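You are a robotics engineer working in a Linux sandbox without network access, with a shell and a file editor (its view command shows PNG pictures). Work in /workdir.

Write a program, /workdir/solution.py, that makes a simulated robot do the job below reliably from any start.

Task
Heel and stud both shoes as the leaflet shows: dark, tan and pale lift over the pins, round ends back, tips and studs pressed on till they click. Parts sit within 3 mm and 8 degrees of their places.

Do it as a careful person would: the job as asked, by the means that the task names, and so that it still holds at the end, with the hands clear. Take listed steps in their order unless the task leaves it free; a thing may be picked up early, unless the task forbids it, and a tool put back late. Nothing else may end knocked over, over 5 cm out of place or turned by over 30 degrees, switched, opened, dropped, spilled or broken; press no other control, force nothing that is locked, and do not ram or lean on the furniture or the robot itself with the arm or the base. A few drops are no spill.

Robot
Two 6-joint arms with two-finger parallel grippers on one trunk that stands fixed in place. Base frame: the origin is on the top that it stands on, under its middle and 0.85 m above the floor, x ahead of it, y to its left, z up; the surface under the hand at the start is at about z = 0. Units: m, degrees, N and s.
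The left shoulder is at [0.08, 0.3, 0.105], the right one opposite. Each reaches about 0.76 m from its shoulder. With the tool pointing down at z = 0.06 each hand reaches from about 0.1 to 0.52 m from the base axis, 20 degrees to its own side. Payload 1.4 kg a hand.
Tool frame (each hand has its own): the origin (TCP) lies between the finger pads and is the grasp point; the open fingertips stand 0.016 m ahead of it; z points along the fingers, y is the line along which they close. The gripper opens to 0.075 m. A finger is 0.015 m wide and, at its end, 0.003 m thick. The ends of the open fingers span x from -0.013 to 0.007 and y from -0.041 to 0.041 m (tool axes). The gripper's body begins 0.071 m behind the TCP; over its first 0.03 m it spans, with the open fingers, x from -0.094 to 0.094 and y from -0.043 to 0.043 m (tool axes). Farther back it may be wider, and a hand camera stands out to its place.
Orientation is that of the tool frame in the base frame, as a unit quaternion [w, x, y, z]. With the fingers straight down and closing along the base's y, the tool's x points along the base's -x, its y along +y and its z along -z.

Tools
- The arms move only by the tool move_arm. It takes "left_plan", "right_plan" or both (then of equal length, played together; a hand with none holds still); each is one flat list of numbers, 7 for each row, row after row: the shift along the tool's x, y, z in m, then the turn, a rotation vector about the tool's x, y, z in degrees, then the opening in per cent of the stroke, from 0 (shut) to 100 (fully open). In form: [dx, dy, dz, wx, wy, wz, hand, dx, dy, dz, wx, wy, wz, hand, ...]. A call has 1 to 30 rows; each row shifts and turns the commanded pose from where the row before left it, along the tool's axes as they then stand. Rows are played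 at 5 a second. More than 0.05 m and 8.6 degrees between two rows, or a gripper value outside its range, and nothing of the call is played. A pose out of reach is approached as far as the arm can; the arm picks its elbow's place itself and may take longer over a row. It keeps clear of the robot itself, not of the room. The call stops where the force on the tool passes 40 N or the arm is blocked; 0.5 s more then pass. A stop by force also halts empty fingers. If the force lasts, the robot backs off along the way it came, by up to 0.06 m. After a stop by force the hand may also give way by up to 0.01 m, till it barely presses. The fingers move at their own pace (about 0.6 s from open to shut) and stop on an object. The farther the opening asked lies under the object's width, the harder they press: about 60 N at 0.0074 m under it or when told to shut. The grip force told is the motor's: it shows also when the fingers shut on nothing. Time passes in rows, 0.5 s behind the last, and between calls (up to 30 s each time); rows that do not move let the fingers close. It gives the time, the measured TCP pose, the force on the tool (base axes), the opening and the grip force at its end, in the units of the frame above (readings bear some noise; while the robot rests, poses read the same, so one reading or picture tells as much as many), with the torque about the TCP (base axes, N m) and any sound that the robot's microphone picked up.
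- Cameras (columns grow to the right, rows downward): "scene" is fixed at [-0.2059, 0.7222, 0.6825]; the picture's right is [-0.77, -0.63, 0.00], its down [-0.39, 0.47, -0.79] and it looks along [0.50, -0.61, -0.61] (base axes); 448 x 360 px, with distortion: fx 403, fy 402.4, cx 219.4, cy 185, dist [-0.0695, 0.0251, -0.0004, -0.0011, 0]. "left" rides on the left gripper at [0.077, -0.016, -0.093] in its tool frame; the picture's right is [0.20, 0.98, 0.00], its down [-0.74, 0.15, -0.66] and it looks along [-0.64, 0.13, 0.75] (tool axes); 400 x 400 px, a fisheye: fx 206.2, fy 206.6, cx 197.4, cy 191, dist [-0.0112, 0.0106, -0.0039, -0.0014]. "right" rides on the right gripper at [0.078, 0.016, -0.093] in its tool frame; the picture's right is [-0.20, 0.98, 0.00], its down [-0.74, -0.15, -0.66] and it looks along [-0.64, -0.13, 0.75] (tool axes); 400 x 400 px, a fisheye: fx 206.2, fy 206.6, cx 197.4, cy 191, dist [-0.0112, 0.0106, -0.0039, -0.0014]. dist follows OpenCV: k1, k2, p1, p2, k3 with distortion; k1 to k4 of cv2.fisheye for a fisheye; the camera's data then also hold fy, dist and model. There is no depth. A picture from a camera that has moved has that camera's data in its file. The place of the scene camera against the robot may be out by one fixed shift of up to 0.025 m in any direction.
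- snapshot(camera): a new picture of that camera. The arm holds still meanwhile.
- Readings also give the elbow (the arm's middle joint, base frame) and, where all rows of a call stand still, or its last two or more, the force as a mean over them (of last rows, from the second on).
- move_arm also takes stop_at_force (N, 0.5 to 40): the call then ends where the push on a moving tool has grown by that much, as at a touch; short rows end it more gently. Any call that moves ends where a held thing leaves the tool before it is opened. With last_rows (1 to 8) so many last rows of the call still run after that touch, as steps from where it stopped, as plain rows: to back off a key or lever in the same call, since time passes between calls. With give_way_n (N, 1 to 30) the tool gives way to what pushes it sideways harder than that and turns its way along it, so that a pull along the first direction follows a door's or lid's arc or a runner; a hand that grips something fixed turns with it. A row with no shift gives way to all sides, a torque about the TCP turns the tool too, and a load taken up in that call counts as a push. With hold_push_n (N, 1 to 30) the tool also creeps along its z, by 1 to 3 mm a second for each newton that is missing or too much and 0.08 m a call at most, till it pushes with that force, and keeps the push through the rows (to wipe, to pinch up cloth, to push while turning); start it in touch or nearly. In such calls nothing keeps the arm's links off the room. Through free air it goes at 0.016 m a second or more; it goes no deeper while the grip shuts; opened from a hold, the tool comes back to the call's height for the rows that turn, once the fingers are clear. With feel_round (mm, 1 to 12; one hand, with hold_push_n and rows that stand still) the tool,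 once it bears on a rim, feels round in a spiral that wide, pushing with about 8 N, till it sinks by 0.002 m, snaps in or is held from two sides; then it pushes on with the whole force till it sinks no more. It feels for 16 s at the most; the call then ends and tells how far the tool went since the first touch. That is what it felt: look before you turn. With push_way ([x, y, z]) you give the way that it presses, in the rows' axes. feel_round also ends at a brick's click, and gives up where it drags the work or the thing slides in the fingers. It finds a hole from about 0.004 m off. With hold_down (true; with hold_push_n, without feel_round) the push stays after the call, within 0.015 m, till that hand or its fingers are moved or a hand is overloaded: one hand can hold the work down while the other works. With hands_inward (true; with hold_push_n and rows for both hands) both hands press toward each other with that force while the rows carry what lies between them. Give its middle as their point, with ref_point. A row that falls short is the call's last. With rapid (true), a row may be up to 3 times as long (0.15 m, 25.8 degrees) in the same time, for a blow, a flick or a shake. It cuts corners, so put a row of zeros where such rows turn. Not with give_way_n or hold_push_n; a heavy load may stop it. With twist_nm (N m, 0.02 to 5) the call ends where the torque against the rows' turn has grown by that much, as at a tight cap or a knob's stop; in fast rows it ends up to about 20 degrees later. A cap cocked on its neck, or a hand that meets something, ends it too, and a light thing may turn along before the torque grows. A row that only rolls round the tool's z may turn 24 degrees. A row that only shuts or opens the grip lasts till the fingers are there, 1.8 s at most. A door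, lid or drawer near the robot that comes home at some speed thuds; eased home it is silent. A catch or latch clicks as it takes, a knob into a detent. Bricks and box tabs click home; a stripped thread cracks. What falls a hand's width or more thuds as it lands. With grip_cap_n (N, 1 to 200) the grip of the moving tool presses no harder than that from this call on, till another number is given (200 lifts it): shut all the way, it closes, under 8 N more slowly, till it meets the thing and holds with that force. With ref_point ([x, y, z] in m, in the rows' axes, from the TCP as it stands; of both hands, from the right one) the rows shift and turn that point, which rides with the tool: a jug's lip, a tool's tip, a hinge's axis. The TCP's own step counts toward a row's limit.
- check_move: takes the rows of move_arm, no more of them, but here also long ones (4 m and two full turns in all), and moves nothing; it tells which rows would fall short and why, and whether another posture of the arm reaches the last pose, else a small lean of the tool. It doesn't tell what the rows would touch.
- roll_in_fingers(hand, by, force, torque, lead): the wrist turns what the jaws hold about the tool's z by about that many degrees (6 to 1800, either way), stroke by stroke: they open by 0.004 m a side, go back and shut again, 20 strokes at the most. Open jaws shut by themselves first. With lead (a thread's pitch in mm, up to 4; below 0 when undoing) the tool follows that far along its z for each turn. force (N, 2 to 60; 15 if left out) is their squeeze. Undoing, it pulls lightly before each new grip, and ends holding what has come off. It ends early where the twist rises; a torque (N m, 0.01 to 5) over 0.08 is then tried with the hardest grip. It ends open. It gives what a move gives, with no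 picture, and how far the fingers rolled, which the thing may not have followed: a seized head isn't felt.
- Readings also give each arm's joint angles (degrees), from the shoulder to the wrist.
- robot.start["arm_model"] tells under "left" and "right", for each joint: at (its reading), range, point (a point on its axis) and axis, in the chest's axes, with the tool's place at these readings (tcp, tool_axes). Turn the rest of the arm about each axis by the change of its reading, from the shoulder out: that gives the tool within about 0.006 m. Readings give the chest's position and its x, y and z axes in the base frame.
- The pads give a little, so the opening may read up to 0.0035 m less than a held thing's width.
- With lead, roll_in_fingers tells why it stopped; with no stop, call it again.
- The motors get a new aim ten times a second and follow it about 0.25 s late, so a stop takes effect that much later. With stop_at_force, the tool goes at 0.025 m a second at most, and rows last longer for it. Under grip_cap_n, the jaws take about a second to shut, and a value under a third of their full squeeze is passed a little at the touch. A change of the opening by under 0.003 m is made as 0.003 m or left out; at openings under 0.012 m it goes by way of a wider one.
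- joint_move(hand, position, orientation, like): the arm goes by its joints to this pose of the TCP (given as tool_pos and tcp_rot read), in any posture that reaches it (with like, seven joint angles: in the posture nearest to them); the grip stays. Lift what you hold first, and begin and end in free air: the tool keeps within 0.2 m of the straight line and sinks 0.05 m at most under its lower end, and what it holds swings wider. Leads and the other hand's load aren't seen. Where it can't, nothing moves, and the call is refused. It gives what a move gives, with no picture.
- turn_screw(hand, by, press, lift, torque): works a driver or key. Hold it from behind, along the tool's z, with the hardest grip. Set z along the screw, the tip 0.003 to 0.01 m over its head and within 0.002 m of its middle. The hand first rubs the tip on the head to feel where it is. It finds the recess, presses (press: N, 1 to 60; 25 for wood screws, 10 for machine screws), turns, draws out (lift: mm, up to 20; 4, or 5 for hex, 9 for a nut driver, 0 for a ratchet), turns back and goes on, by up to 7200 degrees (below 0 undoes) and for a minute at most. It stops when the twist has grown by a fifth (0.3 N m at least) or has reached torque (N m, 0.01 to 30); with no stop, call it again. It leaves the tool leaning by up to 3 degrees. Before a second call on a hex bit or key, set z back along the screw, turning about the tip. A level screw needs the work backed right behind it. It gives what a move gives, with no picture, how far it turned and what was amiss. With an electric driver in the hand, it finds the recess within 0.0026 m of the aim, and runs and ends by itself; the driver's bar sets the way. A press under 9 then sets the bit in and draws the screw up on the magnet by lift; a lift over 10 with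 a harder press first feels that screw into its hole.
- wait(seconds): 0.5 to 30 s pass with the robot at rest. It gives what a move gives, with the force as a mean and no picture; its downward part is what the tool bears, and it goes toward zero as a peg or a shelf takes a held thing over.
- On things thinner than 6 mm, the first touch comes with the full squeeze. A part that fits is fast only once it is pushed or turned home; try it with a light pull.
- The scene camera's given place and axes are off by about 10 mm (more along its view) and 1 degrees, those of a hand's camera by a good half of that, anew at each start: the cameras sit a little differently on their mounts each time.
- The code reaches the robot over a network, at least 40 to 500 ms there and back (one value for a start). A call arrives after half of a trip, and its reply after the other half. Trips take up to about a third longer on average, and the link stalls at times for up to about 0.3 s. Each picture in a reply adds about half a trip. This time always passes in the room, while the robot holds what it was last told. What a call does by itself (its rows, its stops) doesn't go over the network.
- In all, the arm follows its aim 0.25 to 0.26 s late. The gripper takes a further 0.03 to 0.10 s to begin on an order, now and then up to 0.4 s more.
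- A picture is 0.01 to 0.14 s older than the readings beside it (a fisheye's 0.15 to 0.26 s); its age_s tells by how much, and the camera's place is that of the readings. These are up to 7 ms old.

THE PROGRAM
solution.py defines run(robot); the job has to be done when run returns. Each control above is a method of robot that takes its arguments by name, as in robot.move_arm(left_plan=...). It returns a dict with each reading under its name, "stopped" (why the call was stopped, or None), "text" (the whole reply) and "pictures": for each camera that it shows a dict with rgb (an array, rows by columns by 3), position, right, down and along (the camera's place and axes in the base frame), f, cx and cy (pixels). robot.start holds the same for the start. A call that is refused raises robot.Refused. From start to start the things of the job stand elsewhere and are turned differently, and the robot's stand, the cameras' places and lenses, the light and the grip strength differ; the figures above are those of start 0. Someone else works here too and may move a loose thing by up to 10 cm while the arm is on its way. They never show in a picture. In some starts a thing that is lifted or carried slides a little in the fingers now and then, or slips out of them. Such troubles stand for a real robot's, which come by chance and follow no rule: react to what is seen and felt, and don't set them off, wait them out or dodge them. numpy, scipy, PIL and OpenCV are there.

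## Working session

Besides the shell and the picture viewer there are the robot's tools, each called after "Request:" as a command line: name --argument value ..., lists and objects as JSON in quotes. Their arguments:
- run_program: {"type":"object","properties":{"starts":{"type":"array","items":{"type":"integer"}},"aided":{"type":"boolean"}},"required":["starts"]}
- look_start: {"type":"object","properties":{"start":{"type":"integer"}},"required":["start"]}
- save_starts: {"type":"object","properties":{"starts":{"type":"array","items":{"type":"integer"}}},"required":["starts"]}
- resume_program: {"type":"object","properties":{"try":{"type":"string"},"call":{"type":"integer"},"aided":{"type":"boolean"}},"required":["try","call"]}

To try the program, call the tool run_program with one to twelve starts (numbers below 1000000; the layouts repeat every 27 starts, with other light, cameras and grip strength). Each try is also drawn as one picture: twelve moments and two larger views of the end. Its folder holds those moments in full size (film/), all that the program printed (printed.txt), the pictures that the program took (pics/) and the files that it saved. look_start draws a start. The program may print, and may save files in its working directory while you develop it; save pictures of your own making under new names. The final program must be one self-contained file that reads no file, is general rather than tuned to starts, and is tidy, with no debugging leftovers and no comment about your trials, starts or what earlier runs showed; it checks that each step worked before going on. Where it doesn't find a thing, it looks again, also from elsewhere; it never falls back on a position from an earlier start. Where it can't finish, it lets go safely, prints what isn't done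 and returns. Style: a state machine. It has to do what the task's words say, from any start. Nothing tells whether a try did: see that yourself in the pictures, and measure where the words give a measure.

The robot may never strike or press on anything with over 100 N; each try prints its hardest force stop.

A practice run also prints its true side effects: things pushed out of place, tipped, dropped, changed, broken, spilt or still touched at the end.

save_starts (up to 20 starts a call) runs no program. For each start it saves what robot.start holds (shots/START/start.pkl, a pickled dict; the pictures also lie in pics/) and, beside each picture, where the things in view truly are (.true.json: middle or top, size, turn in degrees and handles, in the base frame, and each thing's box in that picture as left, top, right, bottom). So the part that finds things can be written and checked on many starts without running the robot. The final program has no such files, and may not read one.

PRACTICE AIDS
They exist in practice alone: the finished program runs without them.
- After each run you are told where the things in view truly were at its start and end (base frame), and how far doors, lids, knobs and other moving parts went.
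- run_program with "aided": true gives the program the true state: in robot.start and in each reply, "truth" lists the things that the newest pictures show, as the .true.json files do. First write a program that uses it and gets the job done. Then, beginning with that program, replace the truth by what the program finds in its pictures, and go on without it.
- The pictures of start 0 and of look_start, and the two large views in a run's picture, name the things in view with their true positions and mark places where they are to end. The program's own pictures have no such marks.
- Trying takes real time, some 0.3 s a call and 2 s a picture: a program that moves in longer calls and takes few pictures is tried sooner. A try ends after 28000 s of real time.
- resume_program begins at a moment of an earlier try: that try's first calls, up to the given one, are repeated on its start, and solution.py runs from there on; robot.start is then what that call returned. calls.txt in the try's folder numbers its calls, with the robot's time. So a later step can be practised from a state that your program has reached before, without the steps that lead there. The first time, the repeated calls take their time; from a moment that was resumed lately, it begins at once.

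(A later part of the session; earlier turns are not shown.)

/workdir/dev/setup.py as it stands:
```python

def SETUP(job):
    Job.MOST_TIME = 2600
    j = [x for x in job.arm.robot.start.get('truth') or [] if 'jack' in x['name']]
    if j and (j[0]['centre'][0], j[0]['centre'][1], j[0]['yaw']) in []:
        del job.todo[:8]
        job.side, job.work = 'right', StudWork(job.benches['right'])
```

```bash
cd /workdir && ls && wc -l src/* && cat build.sh mode.sh && cat tmp/dry.py
```

```text
__pycache__
build.sh
calls.py
dev
last.sh
lg.sh
mk.sh
mode.sh
pics
runs
seq.py
sheet.py
shots
solution.py
src
start0
summ.py
tmp
up.py
   101 src/a_geometry.py
   100 src/b_chain.py
   144 src/c_view.py
   159 src/d_shapes.py
   106 src/e_align.py
   107 src/f_belief.py
   207 src/g_find.py
   188 src/h_arm.py
   251 src/i_bench.py
   528 src/j_work.py
   370 src/k_job.py
  2261 total
#!/bin/bash
# ./build.sh            -> clean solution.py ; ./build.sh dev/hook.py [more] -> practice build
cd /workdir; cat src/*.py "$@" > solution.py; python3 -m py_compile solution.py
#!/bin/bash
# mode.sh MOST_TIME layout...  : practice build; the named layouts skip to the studs
python3 - "$@" <<'P'
import sys,json
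keys=[]
for n in sys.argv[2:]:
    t=json.load(open(f'/workdir/shots/{int(n)%27}/pics/000_scene.true.json'))['things']
    j=[x for x in t if 'jack' in x['name']][0]; keys.append((j['centre'][0],j['centre'][1],j['yaw']))
open('/workdir/dev/setup.py','w').write(f'''
def SETUP(job):
    Job.MOST_TIME = {sys.argv[1]}
    j = [x for x in job.arm.robot.start.get('truth') or [] if 'jack' in x['name']]
    if j and (j[0]['centre'][0], j[0]['centre'][1], j[0]['yaw']) in {keys}:
        del job.todo[:8]
        job.side, job.work = 'right', StudWork(job.benches['right'])
''')
P
/workdir/build.sh dev/hook.py dev/setup.py
# kinematic dry run with the start pictures
import pickle,json,sys,numpy as np,os,importlib.util
os.chdir('/workdir/tmp'); sp=importlib.util.spec_from_file_location('sol','/workdir/solution.py'); S=importlib.util.module_from_spec(sp); sp.loader.exec_module(S)
from scipy.spatial.transform import Rotation
st=sys.argv[1]
class R:
    class Refused(Exception): pass
    def __init__(s):
        s.start=pickle.load(open(f'/workdir/shots/{st}/start.pkl','rb')); s.start['truth']=[x for x in json.load(open(f'/workdir/shots/{st}/pics/000_scene.true.json'))['things']+json.load(open(f'/workdir/shots/{st}/pics/000_right.true.json'))['things'] if 'yaw' in x]
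        s.T={k:S.pose(Rotation.from_quat(np.roll(s.start[k+'_tcp_rot'],-1)).as_matrix(),np.array(s.start[k+'_tool_pos'])*1000) for k in('left','right')}; s.t=0; s.o={'left':.075,'right':.075}
    def rep(s):
        r={'stopped':None,'clock':s.t}
        for k,T in s.T.items(): r[k+'_tool_pos']=T[:3,3]/1000; r[k+'_tcp_rot']=np.roll(Rotation.from_matrix(T[:3,:3]).as_quat(),1); r[k+'_opening']=s.o[k]
        return r
    def move_arm(s,**kw):
        for k in s.T:
            for row in np.reshape(kw.get(k+'_plan',[]),(-1,7)):
                assert np.linalg.norm(row[:3])<.05 and np.linalg.norm(row[3:6])<8.6
                s.T[k]=s.T[k]@S.pose(S.rot(row[3:6]),row[:3]*1000); s.t+=.2; s.o[k]=row[6]*.00075
        s.t+=.7; return s.rep()
    def joint_move(s,**kw): s.t+=1; return s.rep()
    def snapshot(s,camera):
        p=dict(s.start['pictures'][camera]); C=s.T[camera]@S.Chain(camera).camera; p.update(position=C[:3,3]/1000,right=C[:3,0],down=C[:3,1],along=C[:3,2],rgb=p['rgb']*0+100); return {'pictures':{camera:p}}
S.run(R())
```

```bash
cd /workdir && cat src/k_job.py
```

```text
# ---------------------------------------------------------------------------- the job

class Job:
    """The state machine.  Each state is a method that returns the next one."""
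    JACK_VIEWS = [([250, 120, 215], -60, 35), ([215, 170, 188], -100, 27), ([205, 70, 212], -15, 34),
                  ([300, 150, 215], -70, 35), ([180, 120, 215], -50, 30)]
    TABLE_VIEWS = [([385, 290, 140], 0, 3), ([290, 300, 145], 50, 3), ([230, 370, 145], 18, 2),
                   ([230, 215, 145], -26, 2), ([290, 300, 145], -50, 3), ([400, 230, 165], -40, 10),
                   ([330, 420, 145], 25, 3), ([170, 470, 145], 57, 3)]
    PARKING = ([300, 320, 150], 0, 15)
    MISSES = np.array([(0, 0), (0, 0), (1, 0), (-1, 0), (0, 1), (0, -1)])
    MOST_TRIES, MOST_STOPS, MOST_TIME = 30, 10, 3600

    def __init__(self, robot):
        self.jack = Jack()
        self.todo = self.jack.places()
        self.benches = {side: Bench(Arm(robot, side), self.jack) for side in ('left', 'right')}
        self.side, self.work = 'left', HeelWork(self.benches['left'])
        self.grip, self.stop, self.doubts = None, None, []
        self.tries = self.searches = self.misses = self.taps = self.clicks = self.stops = 0

    @property
    def arm(self):
        return self.work.arm

    @property
    def bench(self):
        return self.work.bench

    @property
    def shape(self):
        return self.todo[0][0]

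    @property
    def fast(self):
        """Whether the part at the next place has clicked, or needs no click."""
        return self.arm.clicks > self.clicks or self.shape not in (TIP, STUD)

    def run(self):
        state = self.calibrate
        while state:
            try:
                state = state()
            except (Stopped, self.arm.robot.Refused) as stop:
                self.stop, self.stops = stop, self.stops + (1 if getattr(stop, 'struck', False) else 0.4)
                state = self.recover if self.stops < self.MOST_STOPS + 3 else None
        self.report()

    def calibrate(self):
        """Find the jack, and with it how the arm and its camera differ from their readings."""
        work, arm = self.work, self.arm
        work.sight(None, Fingers(arm.opening), arm.look(), 0.5)
        good = 0
        for view_pose in self.JACK_VIEWS:
            self.bench.travel(work.pose(*view_pose))
            view = arm.look()
            if work.see_jack(view) if good else work.find_jack(view):
                good += 1
                self.bench.ground.add(view)
            if good == 3:
                return self.survey
        return self.survey if good >= 2 else self.finish

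    def survey(self):
        """Map the arm's side of the table and list the loose parts there."""
        self.work.part = None
        for view_pose in self.TABLE_VIEWS[3::-1]:
            self.look_from(self.work.pose(*view_pose))
        return self.choose

    def inspect(self):
        """A part has got away: see whether it lies on the shoes."""
        poses, level = self.work.shoe_views()
        self.work.part = None
        self.work.levels.add(level)
        for T in poses:
            self.look_from(T)
        return self.survey

    def look_from(self, T):
        """Take stock from a pose, or from as near to it as there is room."""
        poses = [shifted(T, [0, self.work.sign * out, up])
                 for out, up in ((0, 0), (15, 0), (30, 5), (45, 10), (60, 10), (0, 20), (-30, 10))]
        lacks = [np.inf if q is None else max(10 - self.bench.gaps(q, Hand.STROKE).min(), 0)
                 for q in map(self.arm.belief.joints, poses)]
        if min(lacks) > 12:
            return
        self.bench.travel(poses[np.argmin(lacks)], Hand.STROKE)
        view = self.arm.look()
        self.bench.ground.add(view)
        self.bench.ground.rebuild(self.bench.parts)
        self.work.take_stock(view)
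        self.bench.ground.rebuild(self.bench.parts)

    def search(self):
        """No part for the next place is known: look from elsewhere, and at last with the other arm."""
        views = self.TABLE_VIEWS + self.JACK_VIEWS
        rounds, view = divmod(self.searches, len(views) + 1)
        self.searches += 1
        if view < len(views):
            self.look_from(self.work.pose(*views[view]))
        elif rounds < 2:
            self.side = 'left' if self.side == 'right' else 'right'
        else:
            return self.finish
        return self.choose

    def change_over(self):
        """Go on with the other arm, or with the other kind of part."""
        if self.side != self.arm.side:
            self.park()
        self.work = (StudWork if self.shape is STUD else HeelWork)(self.benches[self.side])
        self.clicks = self.arm.clicks
        return self.calibrate

    def choose(self):
        """Pick the part for the next place that is easiest to take."""
        work = self.work
        work.part = None
        if self.tries >= self.MOST_TRIES or self.stops >= self.MOST_STOPS or self.arm.clock > self.MOST_TIME:
            return self.finish
        if self.side != self.arm.side or self.shape not in work.SHAPES:
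            return self.change_over
        work.prepare(self.todo[0][1])
        ranked = []
        for part in self.bench.parts:
            if part.shape is self.shape and part.plain and part.failures < 3 + self.searches / 2:
                doubt = 40 * part.failures + 60 * (part.seen < 2) - 200 * part.on_shoe
                ranked += [(cost + doubt, part) for cost, _ in islice(work.plan(part, False), 1)]
        if not ranked:
            return self.search
        work.part = min(ranked, key=lambda pair: pair[0])[1]
        return self.reach

    def reach(self):
        """Settle on a grip, go over the part and look whether it is still as known."""
        work, arm, part = self.work, self.arm, self.work.part
        self.grip, self.tries = None, self.tries + 1
        inward = unit((arm.chain.base - part.middle) * [1, 1, 0])
        for _, grip in islice(work.plan(part), 30):
            T, held = work.grip_pose(part, grip)
            if arm.allows([shifted(T, 55 * UP), T, shifted(T, 4 * inward - 6 * UP)]):
                self.grip = grip
                break
        if self.grip is None:
            part.failures += 2
            return self.choose
        self.bench.travel(shifted(T, 55 * UP), work.opening(part.shape, held))
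        view = arm.look()
        work.take_stock(view)
        work.track(part)
        if not work.locate(part, view):
            return self.forget
        self.bench.enter(part)
        return self.close_in if self.grip_suits(held) else self.rethink

    def grip_suits(self, planned):
        """Whether the grip still fits the part.  One that keeps looking different is taken as it lies."""
        work, part = self.work, self.work.part
        T, held = work.grip_pose(part, self.grip)
        alike = angle((inv(T) @ part.T)[:3, 2], planned[:3, 2]) < 20 and angle(held[:3, 2], planned[:3, 2]) < 9
        return (alike or part.failures > 3) and work.grip_cost(part, self.grip) < work.HARD

    def rethink(self):
        """The part lies otherwise than was thought."""
        self.work.part.failures += 0.7
        return self.choose

    def forget(self):
        """The part is not where it was: drop it from the list."""
        self.bench.parts = [part for part in self.bench.parts if part is not self.work.part]
        return self.choose

    def close_in(self):
        """Come down on the part in steps, correcting by a picture after each."""
        work, arm, part = self.work, self.arm, self.work.part
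        planned = work.grip_pose(part, self.grip)[1]
        for height, pace in ((18, 10), (0, 4), (0, 2), (0, 2), (0, 2)):
            T = shifted(work.grip_pose(part, self.grip)[0], height * UP)
            arm.steer(T, pace)
            if length((arm.tool - T)[:3, 3]) > 9:
                return self.back_off
            found = work.locate(part, arm.look())
            if height and not found:
                return self.forget
            if not self.grip_suits(planned):
                arm.rise(30)
                return self.rethink
            if height:
                work.settle(part)
            off = difference(arm.tool, work.grip_pose(part, self.grip)[0])
            if not height and (not found or -2 < off[2] < 1 and length(off[:2]) < 2):
                break
        slack = min(part.failures / 2, 2)
        near = length(off[:2]) < 3 + slack and -4 < off[2] < work.leeway(part) + slack
        return self.grasp if near else self.back_off

    def back_off(self):
        """This grip does not work: something is in the hand's way, or the fingers shut on nothing."""
        part = self.work.part
        part.failures += 1
        part.bad_grips.append(self.grip)
        self.arm.rise(30)
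        return self.choose

    def grasp(self):
        """Shut the fingers, lift the part and check that it came along."""
        work, arm, part = self.work, self.arm, self.work.part
        held = inv(arm.tool) @ part.T
        work.held = pose(work.grip_pose(part, self.grip)[1][:3, :3], held[:3, 3])
        work.held[1, 3] -= apply(work.held, part.shape.middle)[1]
        work.tracked = None
        arm.fingers(0, grip_cap_n=work.SQUEEZE)
        if not work.grips_part():
            arm.fingers(work.opening(part.shape, work.held))
            work.held, part.evidence = None, 0
            return self.back_off
        self.bench.strike(part)
        arm.rise(30, 8)
        return self.route

    def route(self):
        """Decide, from how the part sits in the fingers, whether it can be fitted so."""
        work = self.work
        if not work.measure(self.arm.look()):
            return self.lose
        if self.stops >= self.MOST_STOPS:
            return self.turn
        return self.carry if work.ready(work.held) else self.turn

    def turn(self):
        """Lay the part down so that the next grip is a better one."""
        work, arm, part = self.work, self.arm, self.work.part
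        ways = (way for way in work.ways_down(part, work.held)[:10] if arm.allows([shifted(way[1], 25 * UP), way[1]]))
        _, T, settled = next(ways, (0, part.T @ inv(work.held), part.T))
        self.bench.travel(shifted(T, 25 * UP), load=work.load())
        if not work.measure(arm.look()):
            return self.lose
        arm.steer(shifted(T, UP * (work.bottom(part.shape, settled) - work.bottom(part.shape, T @ work.held) - 2)), 4)
        settled = shifted(settled, (arm.tool @ work.held - settled)[:3, 3] * [1, 1, 0])
        arm.fingers(work.opening(part.shape, work.held))
        work.lay(part, settled)
        arm.rise(30, 10)
        work.track(part)
        work.locate(part, arm.look())
        return self.choose

    def carry(self):
        work = self.work
        self.bench.travel(work.hover(16) @ inv(work.held), load=work.load())
        self.misses, self.taps, self.clicks = 0, 0, self.arm.clicks
        return self.fit if work.check() else self.route

    def fit(self):
        """Get the part onto its pins or into its hole, aiming a little differently after a miss."""
        work, arm = self.work, self.arm
        went_on = work.thread(self.MISSES[self.misses] * work.MISS)
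        if not work.grips_part():
            return self.lose
        if went_on or arm.clicks > self.clicks:
            return self.seat
        self.misses += 1
        arm.rise(max((work.hover(14) - arm.tool @ work.held)[2, 3], 0), 6)
        arm.anchor()
        if not work.measure(arm.look()):
            return self.lose
        return self.fit if self.misses < len(self.MISSES) and work.ready(work.held, 3) else self.turn

    def seat(self):
        """Press a tip or stud home, and let go."""
        work, arm = self.work, self.arm
        if not self.fast:
            arm.press(work.held[:3, 3], 27)
        arm.fingers(work.width(self.shape, work.held) + 9)
        work.held = None
        arm.rise(25, 8)
        return self.verify

    def verify(self):
        """Check by a picture that the part is in its place, and by its click that it is fast."""
        work, arm = self.work, self.arm
        view = arm.look()
        work.see_jack(view)
        there = work.in_place(view)
        if there and self.fast:
            return self.advance
        if there and self.taps < 3:
            return self.tap
        if there or arm.clicks > self.clicks:
            self.doubts.append(self.name(self.todo[0]))
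            return self.advance
        return self.inspect

    def tap(self):
        """Press on the part with the shut fingertips."""
        work, arm = self.work, self.arm
        self.taps += 1
        top, heading, lean = work.tap_pose()
        at = Hand.CORNERS[0] - X
        arm.steer(tool_pose(top + 16 * UP, heading, lean, at), 10, 0)
        arm.anchor()
        work.see_jack(arm.look())
        arm.steer(tool_pose(work.tap_pose()[0] - 3 * UP, heading, lean, at), 3)
        arm.press(at, 28 + 2 * self.taps)
        arm.rise(28, 8, 30)
        return self.verify

    def advance(self):
        """Go on to the next place: the left arm has the heels, the right one the studs."""
        self.jack.fitted.append(self.todo.pop(0))
        self.tries = self.searches = self.stops = 0
        for part in self.bench.parts:
            part.failures /= 2
        self.clicks, self.work.part = self.arm.clicks, None
        if not self.todo:
            return self.finish
        self.side = 'right' if self.shape is STUD else 'left'
        return self.choose

    def lose(self):
        """The part has left the fingers.  Near its place it may have gone in all the same."""
        work, arm = self.work, self.arm
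        opening, work.held = work.width(self.shape, work.held) + 9, None
        near = length((arm.tool - work.target)[:3, 3]) < 70
        arm.fingers(opening)
        arm.rise(20, 8)
        return self.verify if near else self.inspect

    def recover(self):
        """A move was stopped: get clear, and go on from what the fingers hold."""
        work, arm = self.work, self.arm
        if isinstance(self.stop, Stopped) and self.stop.struck:
            arm.retreat(40)
        arm.anchor()
        if work.held is not None:
            return self.route if work.grips_part() else self.lose
        if self.stops >= self.MOST_STOPS or not self.todo:
            return self.finish
        if work.part in self.bench.parts:
            work.part.failures += 1
            work.part.bad_grips += [self.grip] * (self.grip is not None)
        elif work.part is not None:
            return self.verify
        return self.calibrate if self.bench.to_jack is None else self.choose

    def finish(self):
        """Take the hand clear."""
        self.park()

    def park(self):
        self.bench.travel(self.work.pose(*self.PARKING), Hand.STROKE)

    @staticmethod
    def name(item):
        shape, place = item
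        return f"{shape.name} on the {'left' if place[1, 3] > 0 else 'right'} shoe"

    def report(self):
        if self.doubts:
            print('Not confirmed:', ', '.join(self.doubts))
        if self.todo:
            print('Not done:', ', '.join(self.name(item) for item in self.todo))
        if not self.todo and not self.doubts:
            print('Both shoes are heeled and studded.')


def run(robot):
    Job(robot).run()
```

```bash
cd /workdir && cat src/h_arm.py src/i_bench.py
```

```text
# ---------------------------------------------------------------------------- moving an arm

class Stopped(Exception):
    """A move ended before its last row."""

    @property
    def struck(self):
        return 'force' in str(self) or 'blocked' in str(self)


class Arm:
    """One arm with its camera.  The joints are soft, so aims lead the wanted readings by their friction."""
    LAG, LAG_PER_LOAD = np.array([[0.22, 0.19, 0.15, 0.36, 0.26, 0.27], [0, 0.08, 0.1, 0.26, 1.2, 0]])
    GIVE = 1 / np.array([64, 64, 64, 8, 8, 8]) / RAD
    ROW_SHIFT, ROW_TURN = 45.0, 8.2

    def __init__(self, robot, side):
        self.robot, self.side = robot, side
        self.chain = Chain(side)
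        self.belief = Belief(self.chain)
        self.friction = np.ones(6)
        self.q, self.way = None, np.zeros(6)
        self.grip, self.clicks = Hand.STROKE, 0
        self.read(robot.start)
        told = (inv(self.chain.fk(self.q)) @ View(robot.start['pictures'][side]).read)[:3, 3]
        if length(told - self.chain.camera[:3, 3]) > 2.5:
            self.chain.camera[:3, 3] = told
        self.aim, self.trail = self.q.copy(), [self.q.copy()]

    @property
    def tool(self):
        return self.belief.tool(self.q, self.way)

    @property
    def camera(self):
        return self.tool @ self.belief.mount()

    def read(self, reply):
        w, x, y, z = reply[self.side + '_tcp_rot']
        place = np.asarray(reply[self.side + '_tool_pos']) * 1000
        self.update(self.chain.ik(pose(Rotation.from_quat([x, y, z, w]).as_matrix(), place), True))
        self.opening = reply[self.side + '_opening'] * 1000
        self.clicks += 'snap' in str(reply.get('heard'))
        self.clock = reply['clock']

    def update(self, q):
        if self.q is not None:
            travel = np.where(np.abs(q - self.q) > 0.1, q - self.q, 0)
            self.way = np.clip(self.way + travel / 0.17, -1, 1)
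            self.belief.wander(travel)
        self.q = q

    def look(self, picture=None):
        view = View(picture or self.robot.snapshot(camera=self.side)['pictures'][self.side])
        self.update(self.chain.ik(view.read @ inv(self.chain.camera), True))
        view.pose = self.camera
        for finger in Hand.fingers(self.opening):
            view.free &= ~view.cover(apply(inv(self.belief.mount()), finger), 2)
        return view

    def plan(self, aims):
        poses = [self.chain.fk(q) for q in aims]
        steps = [inv(before) @ after for before, after in zip(poses, poses[1:])]
        return [float(value) for step in steps
                for value in (*step[:3, 3] / 1000, *rotvec(step[:3, :3]), 100 * self.grip / Hand.STROKE)]

    def play(self, aims, grip=None, **options):
        """Command these joint angles, one a row, and an opening in mm."""
        self.grip = self.grip if grip is None else float(np.clip(grip, 0, Hand.STROKE))
        aims = self.ramp([self.aim, *aims], self.ROW_SHIFT + 4, self.ROW_TURN + 0.3)
        for first in range(0, len(aims), 30):
            rows = [self.aim, *aims[first:first + 30]]
            reply = self.robot.move_arm(**{self.side + '_plan': self.plan(rows)}, **options)
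            self.read(reply)
            short = 'out of reach' in reply['text']
            done = np.argmin(length(np.array(rows) - self.q)) if reply['stopped'] or short else len(rows)
            self.aim = self.q.copy() if reply['stopped'] or short else rows[-1]
            self.trail = self.trail[-90:] + rows[1:done]
            if short and not reply['stopped']:
                self.anchor()
            if reply['stopped'] or short and len(rows) > 2:
                raise Stopped(reply['stopped'] or 'fell short')

    def retreat(self, far):
        """Go back along the way that the arm came, till the tool is this far from here."""
        here, back = self.chain.fk(self.q)[:3, 3], [self.aim]
        while self.trail and length(self.chain.fk(back[-1])[:3, 3] - here) < far:
            back.append(self.trail.pop())
        trail = list(self.trail)
        try:
            self.play(back)
        finally:
            self.trail = trail

    def ramp(self, corners, shift=ROW_SHIFT, turn=ROW_TURN):
        """Joint angles that lead through the corners in steps no longer than given, without the first."""
        rows = []
        for a, b in zip(corners, corners[1:]):
            count = 1
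            while True:
                poses = [self.chain.fk(q) for q in np.linspace(a, b, count + 1)]
                steps = np.array([difference(T, S) for S, T in zip(poses, poses[1:])])
                excess = max(length(steps[:, :3]).max() / shift, length(steps[:, 3:]).max() / turn)
                if excess <= 1:
                    break
                count = max(count + 1, int(count * excess))
            rows += list(np.linspace(a, b, count + 1)[1:])
        return rows

    def follow(self, path, grip=None):
        """Make the readings follow a path of joint angles, and come to rest at its end."""
        last, way, lead, aims = self.q, self.way, self.aim - self.q, []
        usual = self.LAG + self.LAG_PER_LOAD * np.abs(self.chain.weight(path[-1]))
        least, spare = self.friction * usual, 0.6 * (np.abs(path[-1] - self.q).max() < 2.5)
        lag = np.clip(lead, [-least - spare, least], [-least, least + spare])
        for q in path:
            turning = np.abs(q - last) > 0.12
            way = np.where(turning, np.sign(q - last), way)
            last = np.where(turning, q, last)
            lead = np.where(turning, np.where(way > 0, lag[1], lag[0]), lead)
            aims.append(last + lead - self.belief.x[Belief.PLAY] * way * (last != self.q))
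        start = self.q
        self.play(aims + aims[-1:], grip)
        seen = np.clip(way * (self.aim - self.q) / usual, 0.2, 1.9)
        self.friction += 0.1 * (seen - self.friction) * ((path[-1] - start) * way > 1)
        self.way = way

    def line(self, T, pace, start=None):
        """Joint angles along the straight way to the true tool pose T."""
        start = self.tool if start is None else start
        d = difference(T, start)
        count = int(max(length(d[:3]) / pace, length(d[3:]) / 7)) + 1
        path = [self.belief.joints(moved(start, d * (k + 1) / count)) for k in range(count)]
        return [np.clip(q, Chain.LOW + 2, Chain.HIGH - 2) for q in path if q is not None] or [self.q]

    def steer(self, T, pace=12.0, grip=None):
        self.follow(self.line(T, pace), grip)

    def anchor(self):
        """Tie the commanded pose, which drifts from call to call, to the aim again."""
        T = self.chain.fk(self.aim)
        x, y, z, w = Rotation.from_matrix(T[:3, :3]).as_quat()
        try:
            self.read(self.robot.joint_move(hand=self.side, position=(T[:3, 3] / 1000).tolist(),
                                            orientation=[w, x, y, z]))
        except self.robot.Refused:
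            pass

    def allows(self, poses):
        """Whether the robot would let the tool pass through these true poses."""
        path = [self.aim] + [self.belief.joints(T) for T in poses]
        if any(q is None for q in path):
            return False
        plan = self.plan([path[0], *np.linspace(path[0], path[1], 4)[1:], *path[2:]])
        try:
            text = self.robot.check_move(**{self.side + '_plan': plan})['text']
        except self.robot.Refused:
            return True
        return not any(f'row {row}:' in text for row in range(3, 3 + len(poses)))

    def pushing(self, q, at, force):
        """The aim that makes the tool point `at` push with a force while the joints stand at q."""
        return q + self.GIVE * self.chain.torques(q, at, force)

    def rise(self, height, pace=15.0, grip=None):
        self.steer(shifted(self.tool, UP * height), pace, grip)

    def wobble(self, at, down, around):
        """Bear down on the tool point `at` while a sideways force goes round, swelling and fading."""
        forces = [around * min(1, (k + 1) / 4, (12 - k) / 4) * compass(72 * k) - down * UP for k in range(13)]
        self.play([self.pushing(self.q, at, force) for force in forces])

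    def press(self, at, most):
        """Press down on the tool point `at`, harder and harder till a click is heard, and ease off."""
        q, clicks = self.q.copy(), self.clicks
        try:
            for force in np.linspace(most / 2, most, 3):
                self.play(self.ramp([self.aim, self.pushing(q, at, -force * UP)], 15, 4))
                if self.clicks > clicks:
                    break
        except Stopped:
            return
        self.play(self.ramp([self.aim, self.pushing(q, at, -2 * UP)], 25, 6))

    def fingers(self, opening, **options):
        self.play([self.aim], opening, **options)


# ---------------------------------------------------------------------------- what is in an arm's way

class Part:
    """A loose part and what is known about it."""

    def __init__(self, shape, T):
        self.shape, self.T = shape, T
        self.seen, self.plain = 1, True
        self.failures, self.bad_grips = 0, []
        self.outline, self.evidence = None, 0

    @property
    def middle(self):
        return apply(self.T, self.shape.middle)

    @property
    def on_shoe(self):
        return self.T[2, 3] > 80

    def overlaps(self, other):
        return length((self.middle - other.middle)[:2]) < self.shape.radius

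    def distance(self, points):
        if self.shape is STUD:
            return length(points - self.middle) - 11
        return box_distance(apply(inv(self.T), points), self.shape.low - 5 * UP, self.shape.high + 5 * UP)


class Ground:
    """Map of heights, from colours: bare wood, pale boards, what lies on those, and other things.

    Other things count as low at their rims and as tall farther in; so does what has not been seen.
    The leaflet, ahead on the left, leans back.  The green eyelet press is known by its build:
    PRESS holds its base, table, ram, head, column and lever as boxes, from the base's near corner.
    """
    PITCH = 2
    TOPS, SLOPES = np.array([[8, 0], [18, 0], [40, 0], [900, 0], [900, 0.45]]).T[..., None]
    PRESS = np.array([[0, -120, -20, 238, 0, 21], [16, -112, 0, 116, -8, 43], [53, -72, 0, 77, -48, 215],
                      [42, -85, 106, 238, -35, 174], [148, -87, 0, 225, -33, 205], [75, -78, 170, 170, -42, 255],
                      [-10, -78, 222, 75, -42, 315], [-125, -80, 280, -10, -40, 395]])

    def __init__(self, open_corners):
        self.points = level_grid(np.arange(-100, 760, self.PITCH), np.arange(-760, 760, self.PITCH), 8)
        size = self.points.shape[:2]
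        self.warmth, self.weight, self.green = np.zeros(size), np.zeros(size), np.zeros(size, bool)
        self.footprints = np.zeros(size, np.uint8)
        self.corners = list(open_corners)
        self.open = self.within(self.corners, 45)
        self.rebuild([])

    def cells(self, points):
        cells = np.round((np.asarray(points)[..., :2] - self.points[0, 0, :2]) / self.PITCH).astype(int)
        return np.clip(cells, 0, np.array(self.points.shape[:2]) - 1)

    def within(self, corners, margin):
        mask = np.zeros(self.points.shape[:2], np.uint8)
        cv2.fillConvexPoly(mask, cv2.convexHull(self.cells(corners)[:, ::-1].astype(np.int32)), 1)
        return self.PITCH * depth_in(mask == 0) <= margin

    def add(self, view):
        colour, seen = view.at(self.points)
        red, green, blue = np.moveaxis(colour, -1, 0)
        warmth = (red - blue) / (green + 1)
        steepness = unit(view.pose[:3, 3] - self.points)[..., 2]
        plain = seen & (steepness > 0.45) & (green > 0.45 * view.light) & (red > 0.92 * green) & (warmth < 0.8)
        self.weight += plain * steepness ** 10
        self.warmth += plain * steepness ** 10 * warmth
        self.green |= seen & (steepness > 0.45) & (green > 1.35 * red) & (green > 0.2 * view.light)

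    def find_press(self):
        """The corner of the press's base that points to the robot's middle, or None."""
        green = morph(self.green & (self.weight == 0) & (self.points[..., 1] < -350), cv2.MORPH_OPEN, 3)
        if green.sum() > 600:
            groups = cv2.connectedComponents(morph(green, cv2.MORPH_DILATE, 15).view(np.uint8))[1] * green
            x, y, _ = self.points[groups == np.bincount(groups[green]).argmax()].T
            edge = np.percentile(y, 97)
            corner = np.sort(x[y > edge - 40])[5]
            return np.array([corner, np.sort(y[x < corner + 120])[-12], 0])

    def board(self, warmth, near):
        """Masks of the pale patches with a sharp rim, and of the rectangle round the largest group of them."""
        values, split = warmth[near], 0.33
        for _ in range(5):
            if (values < split).any() and (values > split).any():
                split = (np.percentile(values[values < split], 30) + np.median(values[values > split])) / 2
        patches = cv2.connectedComponents(morph(near & (warmth < split), cv2.MORPH_OPEN, 5).view(np.uint8))[1]
        pale = np.zeros_like(near)
        for patch in sorted((patches == k + 1 for k in range(patches.max())), key=lambda patch: -patch.sum()):
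            rim, level = morph(patch, cv2.MORPH_DILATE, 9) & near & (warmth > split), np.median(warmth[patch])
            if (patch.sum() > 120 and rim.any() and np.median(warmth[rim]) > level + 0.13
                    and abs(level - np.median(warmth[pale if pale.any() else patch])) < 0.05):
                pale |= patch
        if not pale.any():
            return pale, pale
        groups = cv2.connectedComponents(morph(pale, cv2.MORPH_DILATE, 25).view(np.uint8))[1] * pale
        members = self.points[groups == np.bincount(groups[pale]).argmax(), :2]
        return pale, self.within(cv2.boxPoints(cv2.minAreaRect(members.astype(np.float32))), 0)

    def rebuild(self, parts):
        for part in parts:
            radius = int((part.shape.radius + 6) / self.PITCH)
            cv2.circle(self.footprints, self.cells(part.middle)[::-1].tolist(), radius, 1, -1)
        self.corners += [part.middle[:2] for part in parts if part.seen > 1]
        plain, footprints = self.weight > 0, self.footprints > 0
        warmth = self.warmth / (self.weight + 1e-9)
        pale, board = self.board(warmth, self.within(self.corners, 45) & (self.weight > 0.02))
        level = np.median(warmth[pale]) if pale.any() else 0.15
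        cold, wood = plain & (warmth < level + 0.1), morph(plain & (warmth > level + 0.06), cv2.MORPH_OPEN, 5)
        groups = cv2.connectedComponents(wood.view(np.uint8))[1]
        other = ~(board | wood & np.isin(groups, groups[self.open]))
        self.press = self.find_press()
        if self.press is not None:
            other &= ~self.within(self.press[:2] + [[-5, 5], [245, 5], [245, -140], [-5, -140]], 6)
        tall = (self.PITCH * depth_in(other) > 22) & ~self.open & ~footprints
        x, y = self.points[..., 0], self.points[..., 1]
        leaflet = tall & (x > 420) & (y > 60) & (y < 520)
        other = morph(other & ~footprints, cv2.MORPH_OPEN, 9)
        raised = morph(board & ~cold & ~footprints, cv2.MORPH_OPEN, 7)
        self.fields = self.PITCH * np.array([depth_in(~solid) - depth_in(solid)
                                             for solid in (board, raised, other, tall & ~leaflet, leaflet)])

    def beside(self, points):
        """Level distances of points from the solids of each height."""
        cells = self.cells(points)
        return self.fields[:, cells[..., 0], cells[..., 1]]

    def distance(self, points, floor):
        """Distance of points from the table and from all that is higher than `floor` for each."""
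        z = points[:, 2]
        beside = self.beside(points) + self.SLOPES * np.maximum(z - 40, 0)
        above = z - self.TOPS
        distance = np.hypot(np.maximum(beside, 0), np.maximum(above, 0)) + np.minimum(np.maximum(beside, above), 0)
        distance = np.minimum(np.where(self.TOPS > floor, distance, 99).min(0), np.where(floor < 0, z, 99))
        return np.minimum(distance, self.from_press(points))

    def from_press(self, points):
        if self.press is None:
            return np.full(len(points), 999.0)
        return box_distance(points[:, None] - self.press, self.PRESS[:, :3], self.PRESS[:, 3:]).min(1)


class Bench:
    """The table as one arm knows it, and that arm's ways over it."""

    def __init__(self, arm, jack):
        self.arm, self.jack = arm, jack
        self.parts, self.bumps, self.to_jack = [], [], None
        self.ground = Ground([corner[:2] * [1, side] for corner in (arm.chain.base, arm.tool[:3, 3]) for side in (1, -1)])

    def strike(self, part):
        """Take a part off the list, and with it any entry for the same place."""
        self.parts = [other for other in self.parts if not part.overlaps(other)]

    def enter(self, part):
        self.strike(part)
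        self.parts.append(part)

    def distance(self, points, but=None):
        """Distance of points from the robot's stand, the jack and the parts but one."""
        distances = [column_distance(points, [-30, 0], 40, 900)]
        for side in (1, -1):
            distances += [box_distance(points, [20, 300 * side - 105, -20], [105, 300 * side + 105, 12]),
                          column_distance(points, [60, 300 * side], 45, 150)]
        if self.to_jack is None:
            distances.append(box_distance(points, [60, -180, 0], [480, 220, 150]))
        else:
            distances.append(self.jack.distance(apply(self.to_jack, points)))
        return np.min(distances + [part.distance(points) for part in self.parts if part is not but], 0)

    def gaps(self, q, opening, but=None, load=(), floor=-1):
        """Room left round each ball of the hand and its load.  Fingertips may touch what is under `floor`."""
        chain, belief = self.arm.chain, self.arm.belief
        centres, radii = Hand.balls(opening, chain.sign)
        centres, radii = np.vstack([centres, *load]), np.r_[radii, np.full(len(load), 4)]
        T, joints, _ = chain.links(q + belief.x[Belief.OFFSET])
        motor = joints[4] + 55 * unit((joints[3] - joints[1]) * [1, 1, 0]) - 10 * UP
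        points = apply(belief.stand(), np.vstack([apply(T, centres), joints[3:5], motor, 0.7 * joints[3] + 0.3 * joints[2]]))
        floors = np.r_[np.where(centres[:, 2] > -10, floor, -1), -1, -1, -1, -1]
        gaps = np.minimum(self.distance(points, but), self.ground.distance(points, floors)) - np.r_[radii, 45, 45, 40, 40]
        spans = length((apply(T, [[-44, 0, -80], chain.camera[:3, 3]]) - chain.base)[:, :2])
        bumps = [4 * (np.abs(q - bump)[:4].max() - 5) for bump in self.bumps]
        return np.r_[gaps, (spans - [143, 90]) / 2, bumps]

    def cost(self, T, opening, but=None, floor=-1, load=()):
        """How bad a tool pose is: infinite out of reach, large where the hand comes near things."""
        q = self.arm.belief.joints(T)
        margin = self.arm.chain.margin(q)
        if margin < 2.5:
            return np.inf
        lack = np.maximum(-self.gaps(q, opening, but, load, floor), 0)
        return lack.max() ** 2 + lack.sum() / 4 + 2 * max(7 - margin, 0) + (q[5] / 60) ** 2

    def spots(self, part):
        """A few places near a part, well apart, with flat and free ground for it."""
        room = part.shape.radius + 14
        points = self.ground.points[::5, ::5].reshape(-1, 3)
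        offset = points - self.arm.chain.base
        points = points[(abs(length(offset[:, :2]) - 275) < 85) & (offset[:, 0] > 90)]
        board, *higher = self.ground.beside(points)
        points[:, 2] = 8 * (board < 0)
        things = [self.distance(points + height * UP, part) for height in (8, 70)]
        free = np.min([abs(board), *higher, *things, self.ground.from_press(points)], 0)
        rank = (length(points - part.middle) / 10 + 5 * np.maximum(room - free, 0) - np.minimum(free, 2.5 * room) / 3
                + np.maximum(np.abs(points[:, 1]) - 330, 0) / 5)
        spots = []
        for k in np.argsort(rank)[:400]:
            if len(spots) < 4 and free[k] > 0.62 * room and all(length(points[k] - other) > 60 for other in spots):
                spots.append(points[k])
        return spots

    def way_up(self, T, height, aside):
        """Joint angles that lead from a pose up to a height, and this far toward the middle of the arm's side."""
        toward = unit((self.arm.chain.base + 200 * X - T[:3, 3]) * [1, 1, 0])
        step = aside * toward + max(height - T[2, 3], 0) * UP
        return self.arm.line(shifted(T, step), 30, T) if length(step) > 3 else []

    def travel(self, T, grip=None, load=()):
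        """Go to T: up, across at the lowest height that is clear, and down."""
        arm = self.arm
        goal = arm.belief.joints(T)
        if arm.chain.margin(goal) < -8:
            raise Stopped('out of reach')
        goal, opening = np.clip(goal, Chain.LOW + 1.5, Chain.HIGH - 1.5), max(arm.opening, grip or 0)

        def lack(path):
            return np.array([max(10 - self.gaps(q, opening, load=load).min(), 0) for q in path])

        routes, at_ends = [], lack([arm.q, goal]).max()
        for aside, height in product((0, 70), (0, 50, 75, 105, 140, 175, 200, 225, 250)):
            rise = [arm.q, *self.way_up(arm.tool, height, aside)]
            fall = [goal, *self.way_up(T, height, aside)][::-1]
            across = arm.ramp([rise[-1], fall[0]])
            middle, ends = lack(np.linspace(rise[-1], fall[0], 2 * len(across) + 1)), lack(rise + fall)
            clear = not middle.any() and ends.max() < at_ends + 1
            routes.append((0 if clear else middle @ middle + ends @ ends + height / 10,
                           max(*middle, *ends), rise + across + fall[1:]))
            if clear:
                break
        _, worst, path = min(routes, key=lambda route: route[0])
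        if worst > max(at_ends, 10) + 5:
            raise Stopped('no clear way')
        try:
            arm.follow(path[1:-1] + [goal + 0.3 * (path[-2] - goal), goal], grip)
        except Stopped as stop:
            self.bumps += [arm.q] * stop.struck
            raise
        arm.anchor()
        if np.abs(arm.q - goal).max() > 6:
            arm.aim = arm.q.copy()
            raise Stopped('fell short')
```

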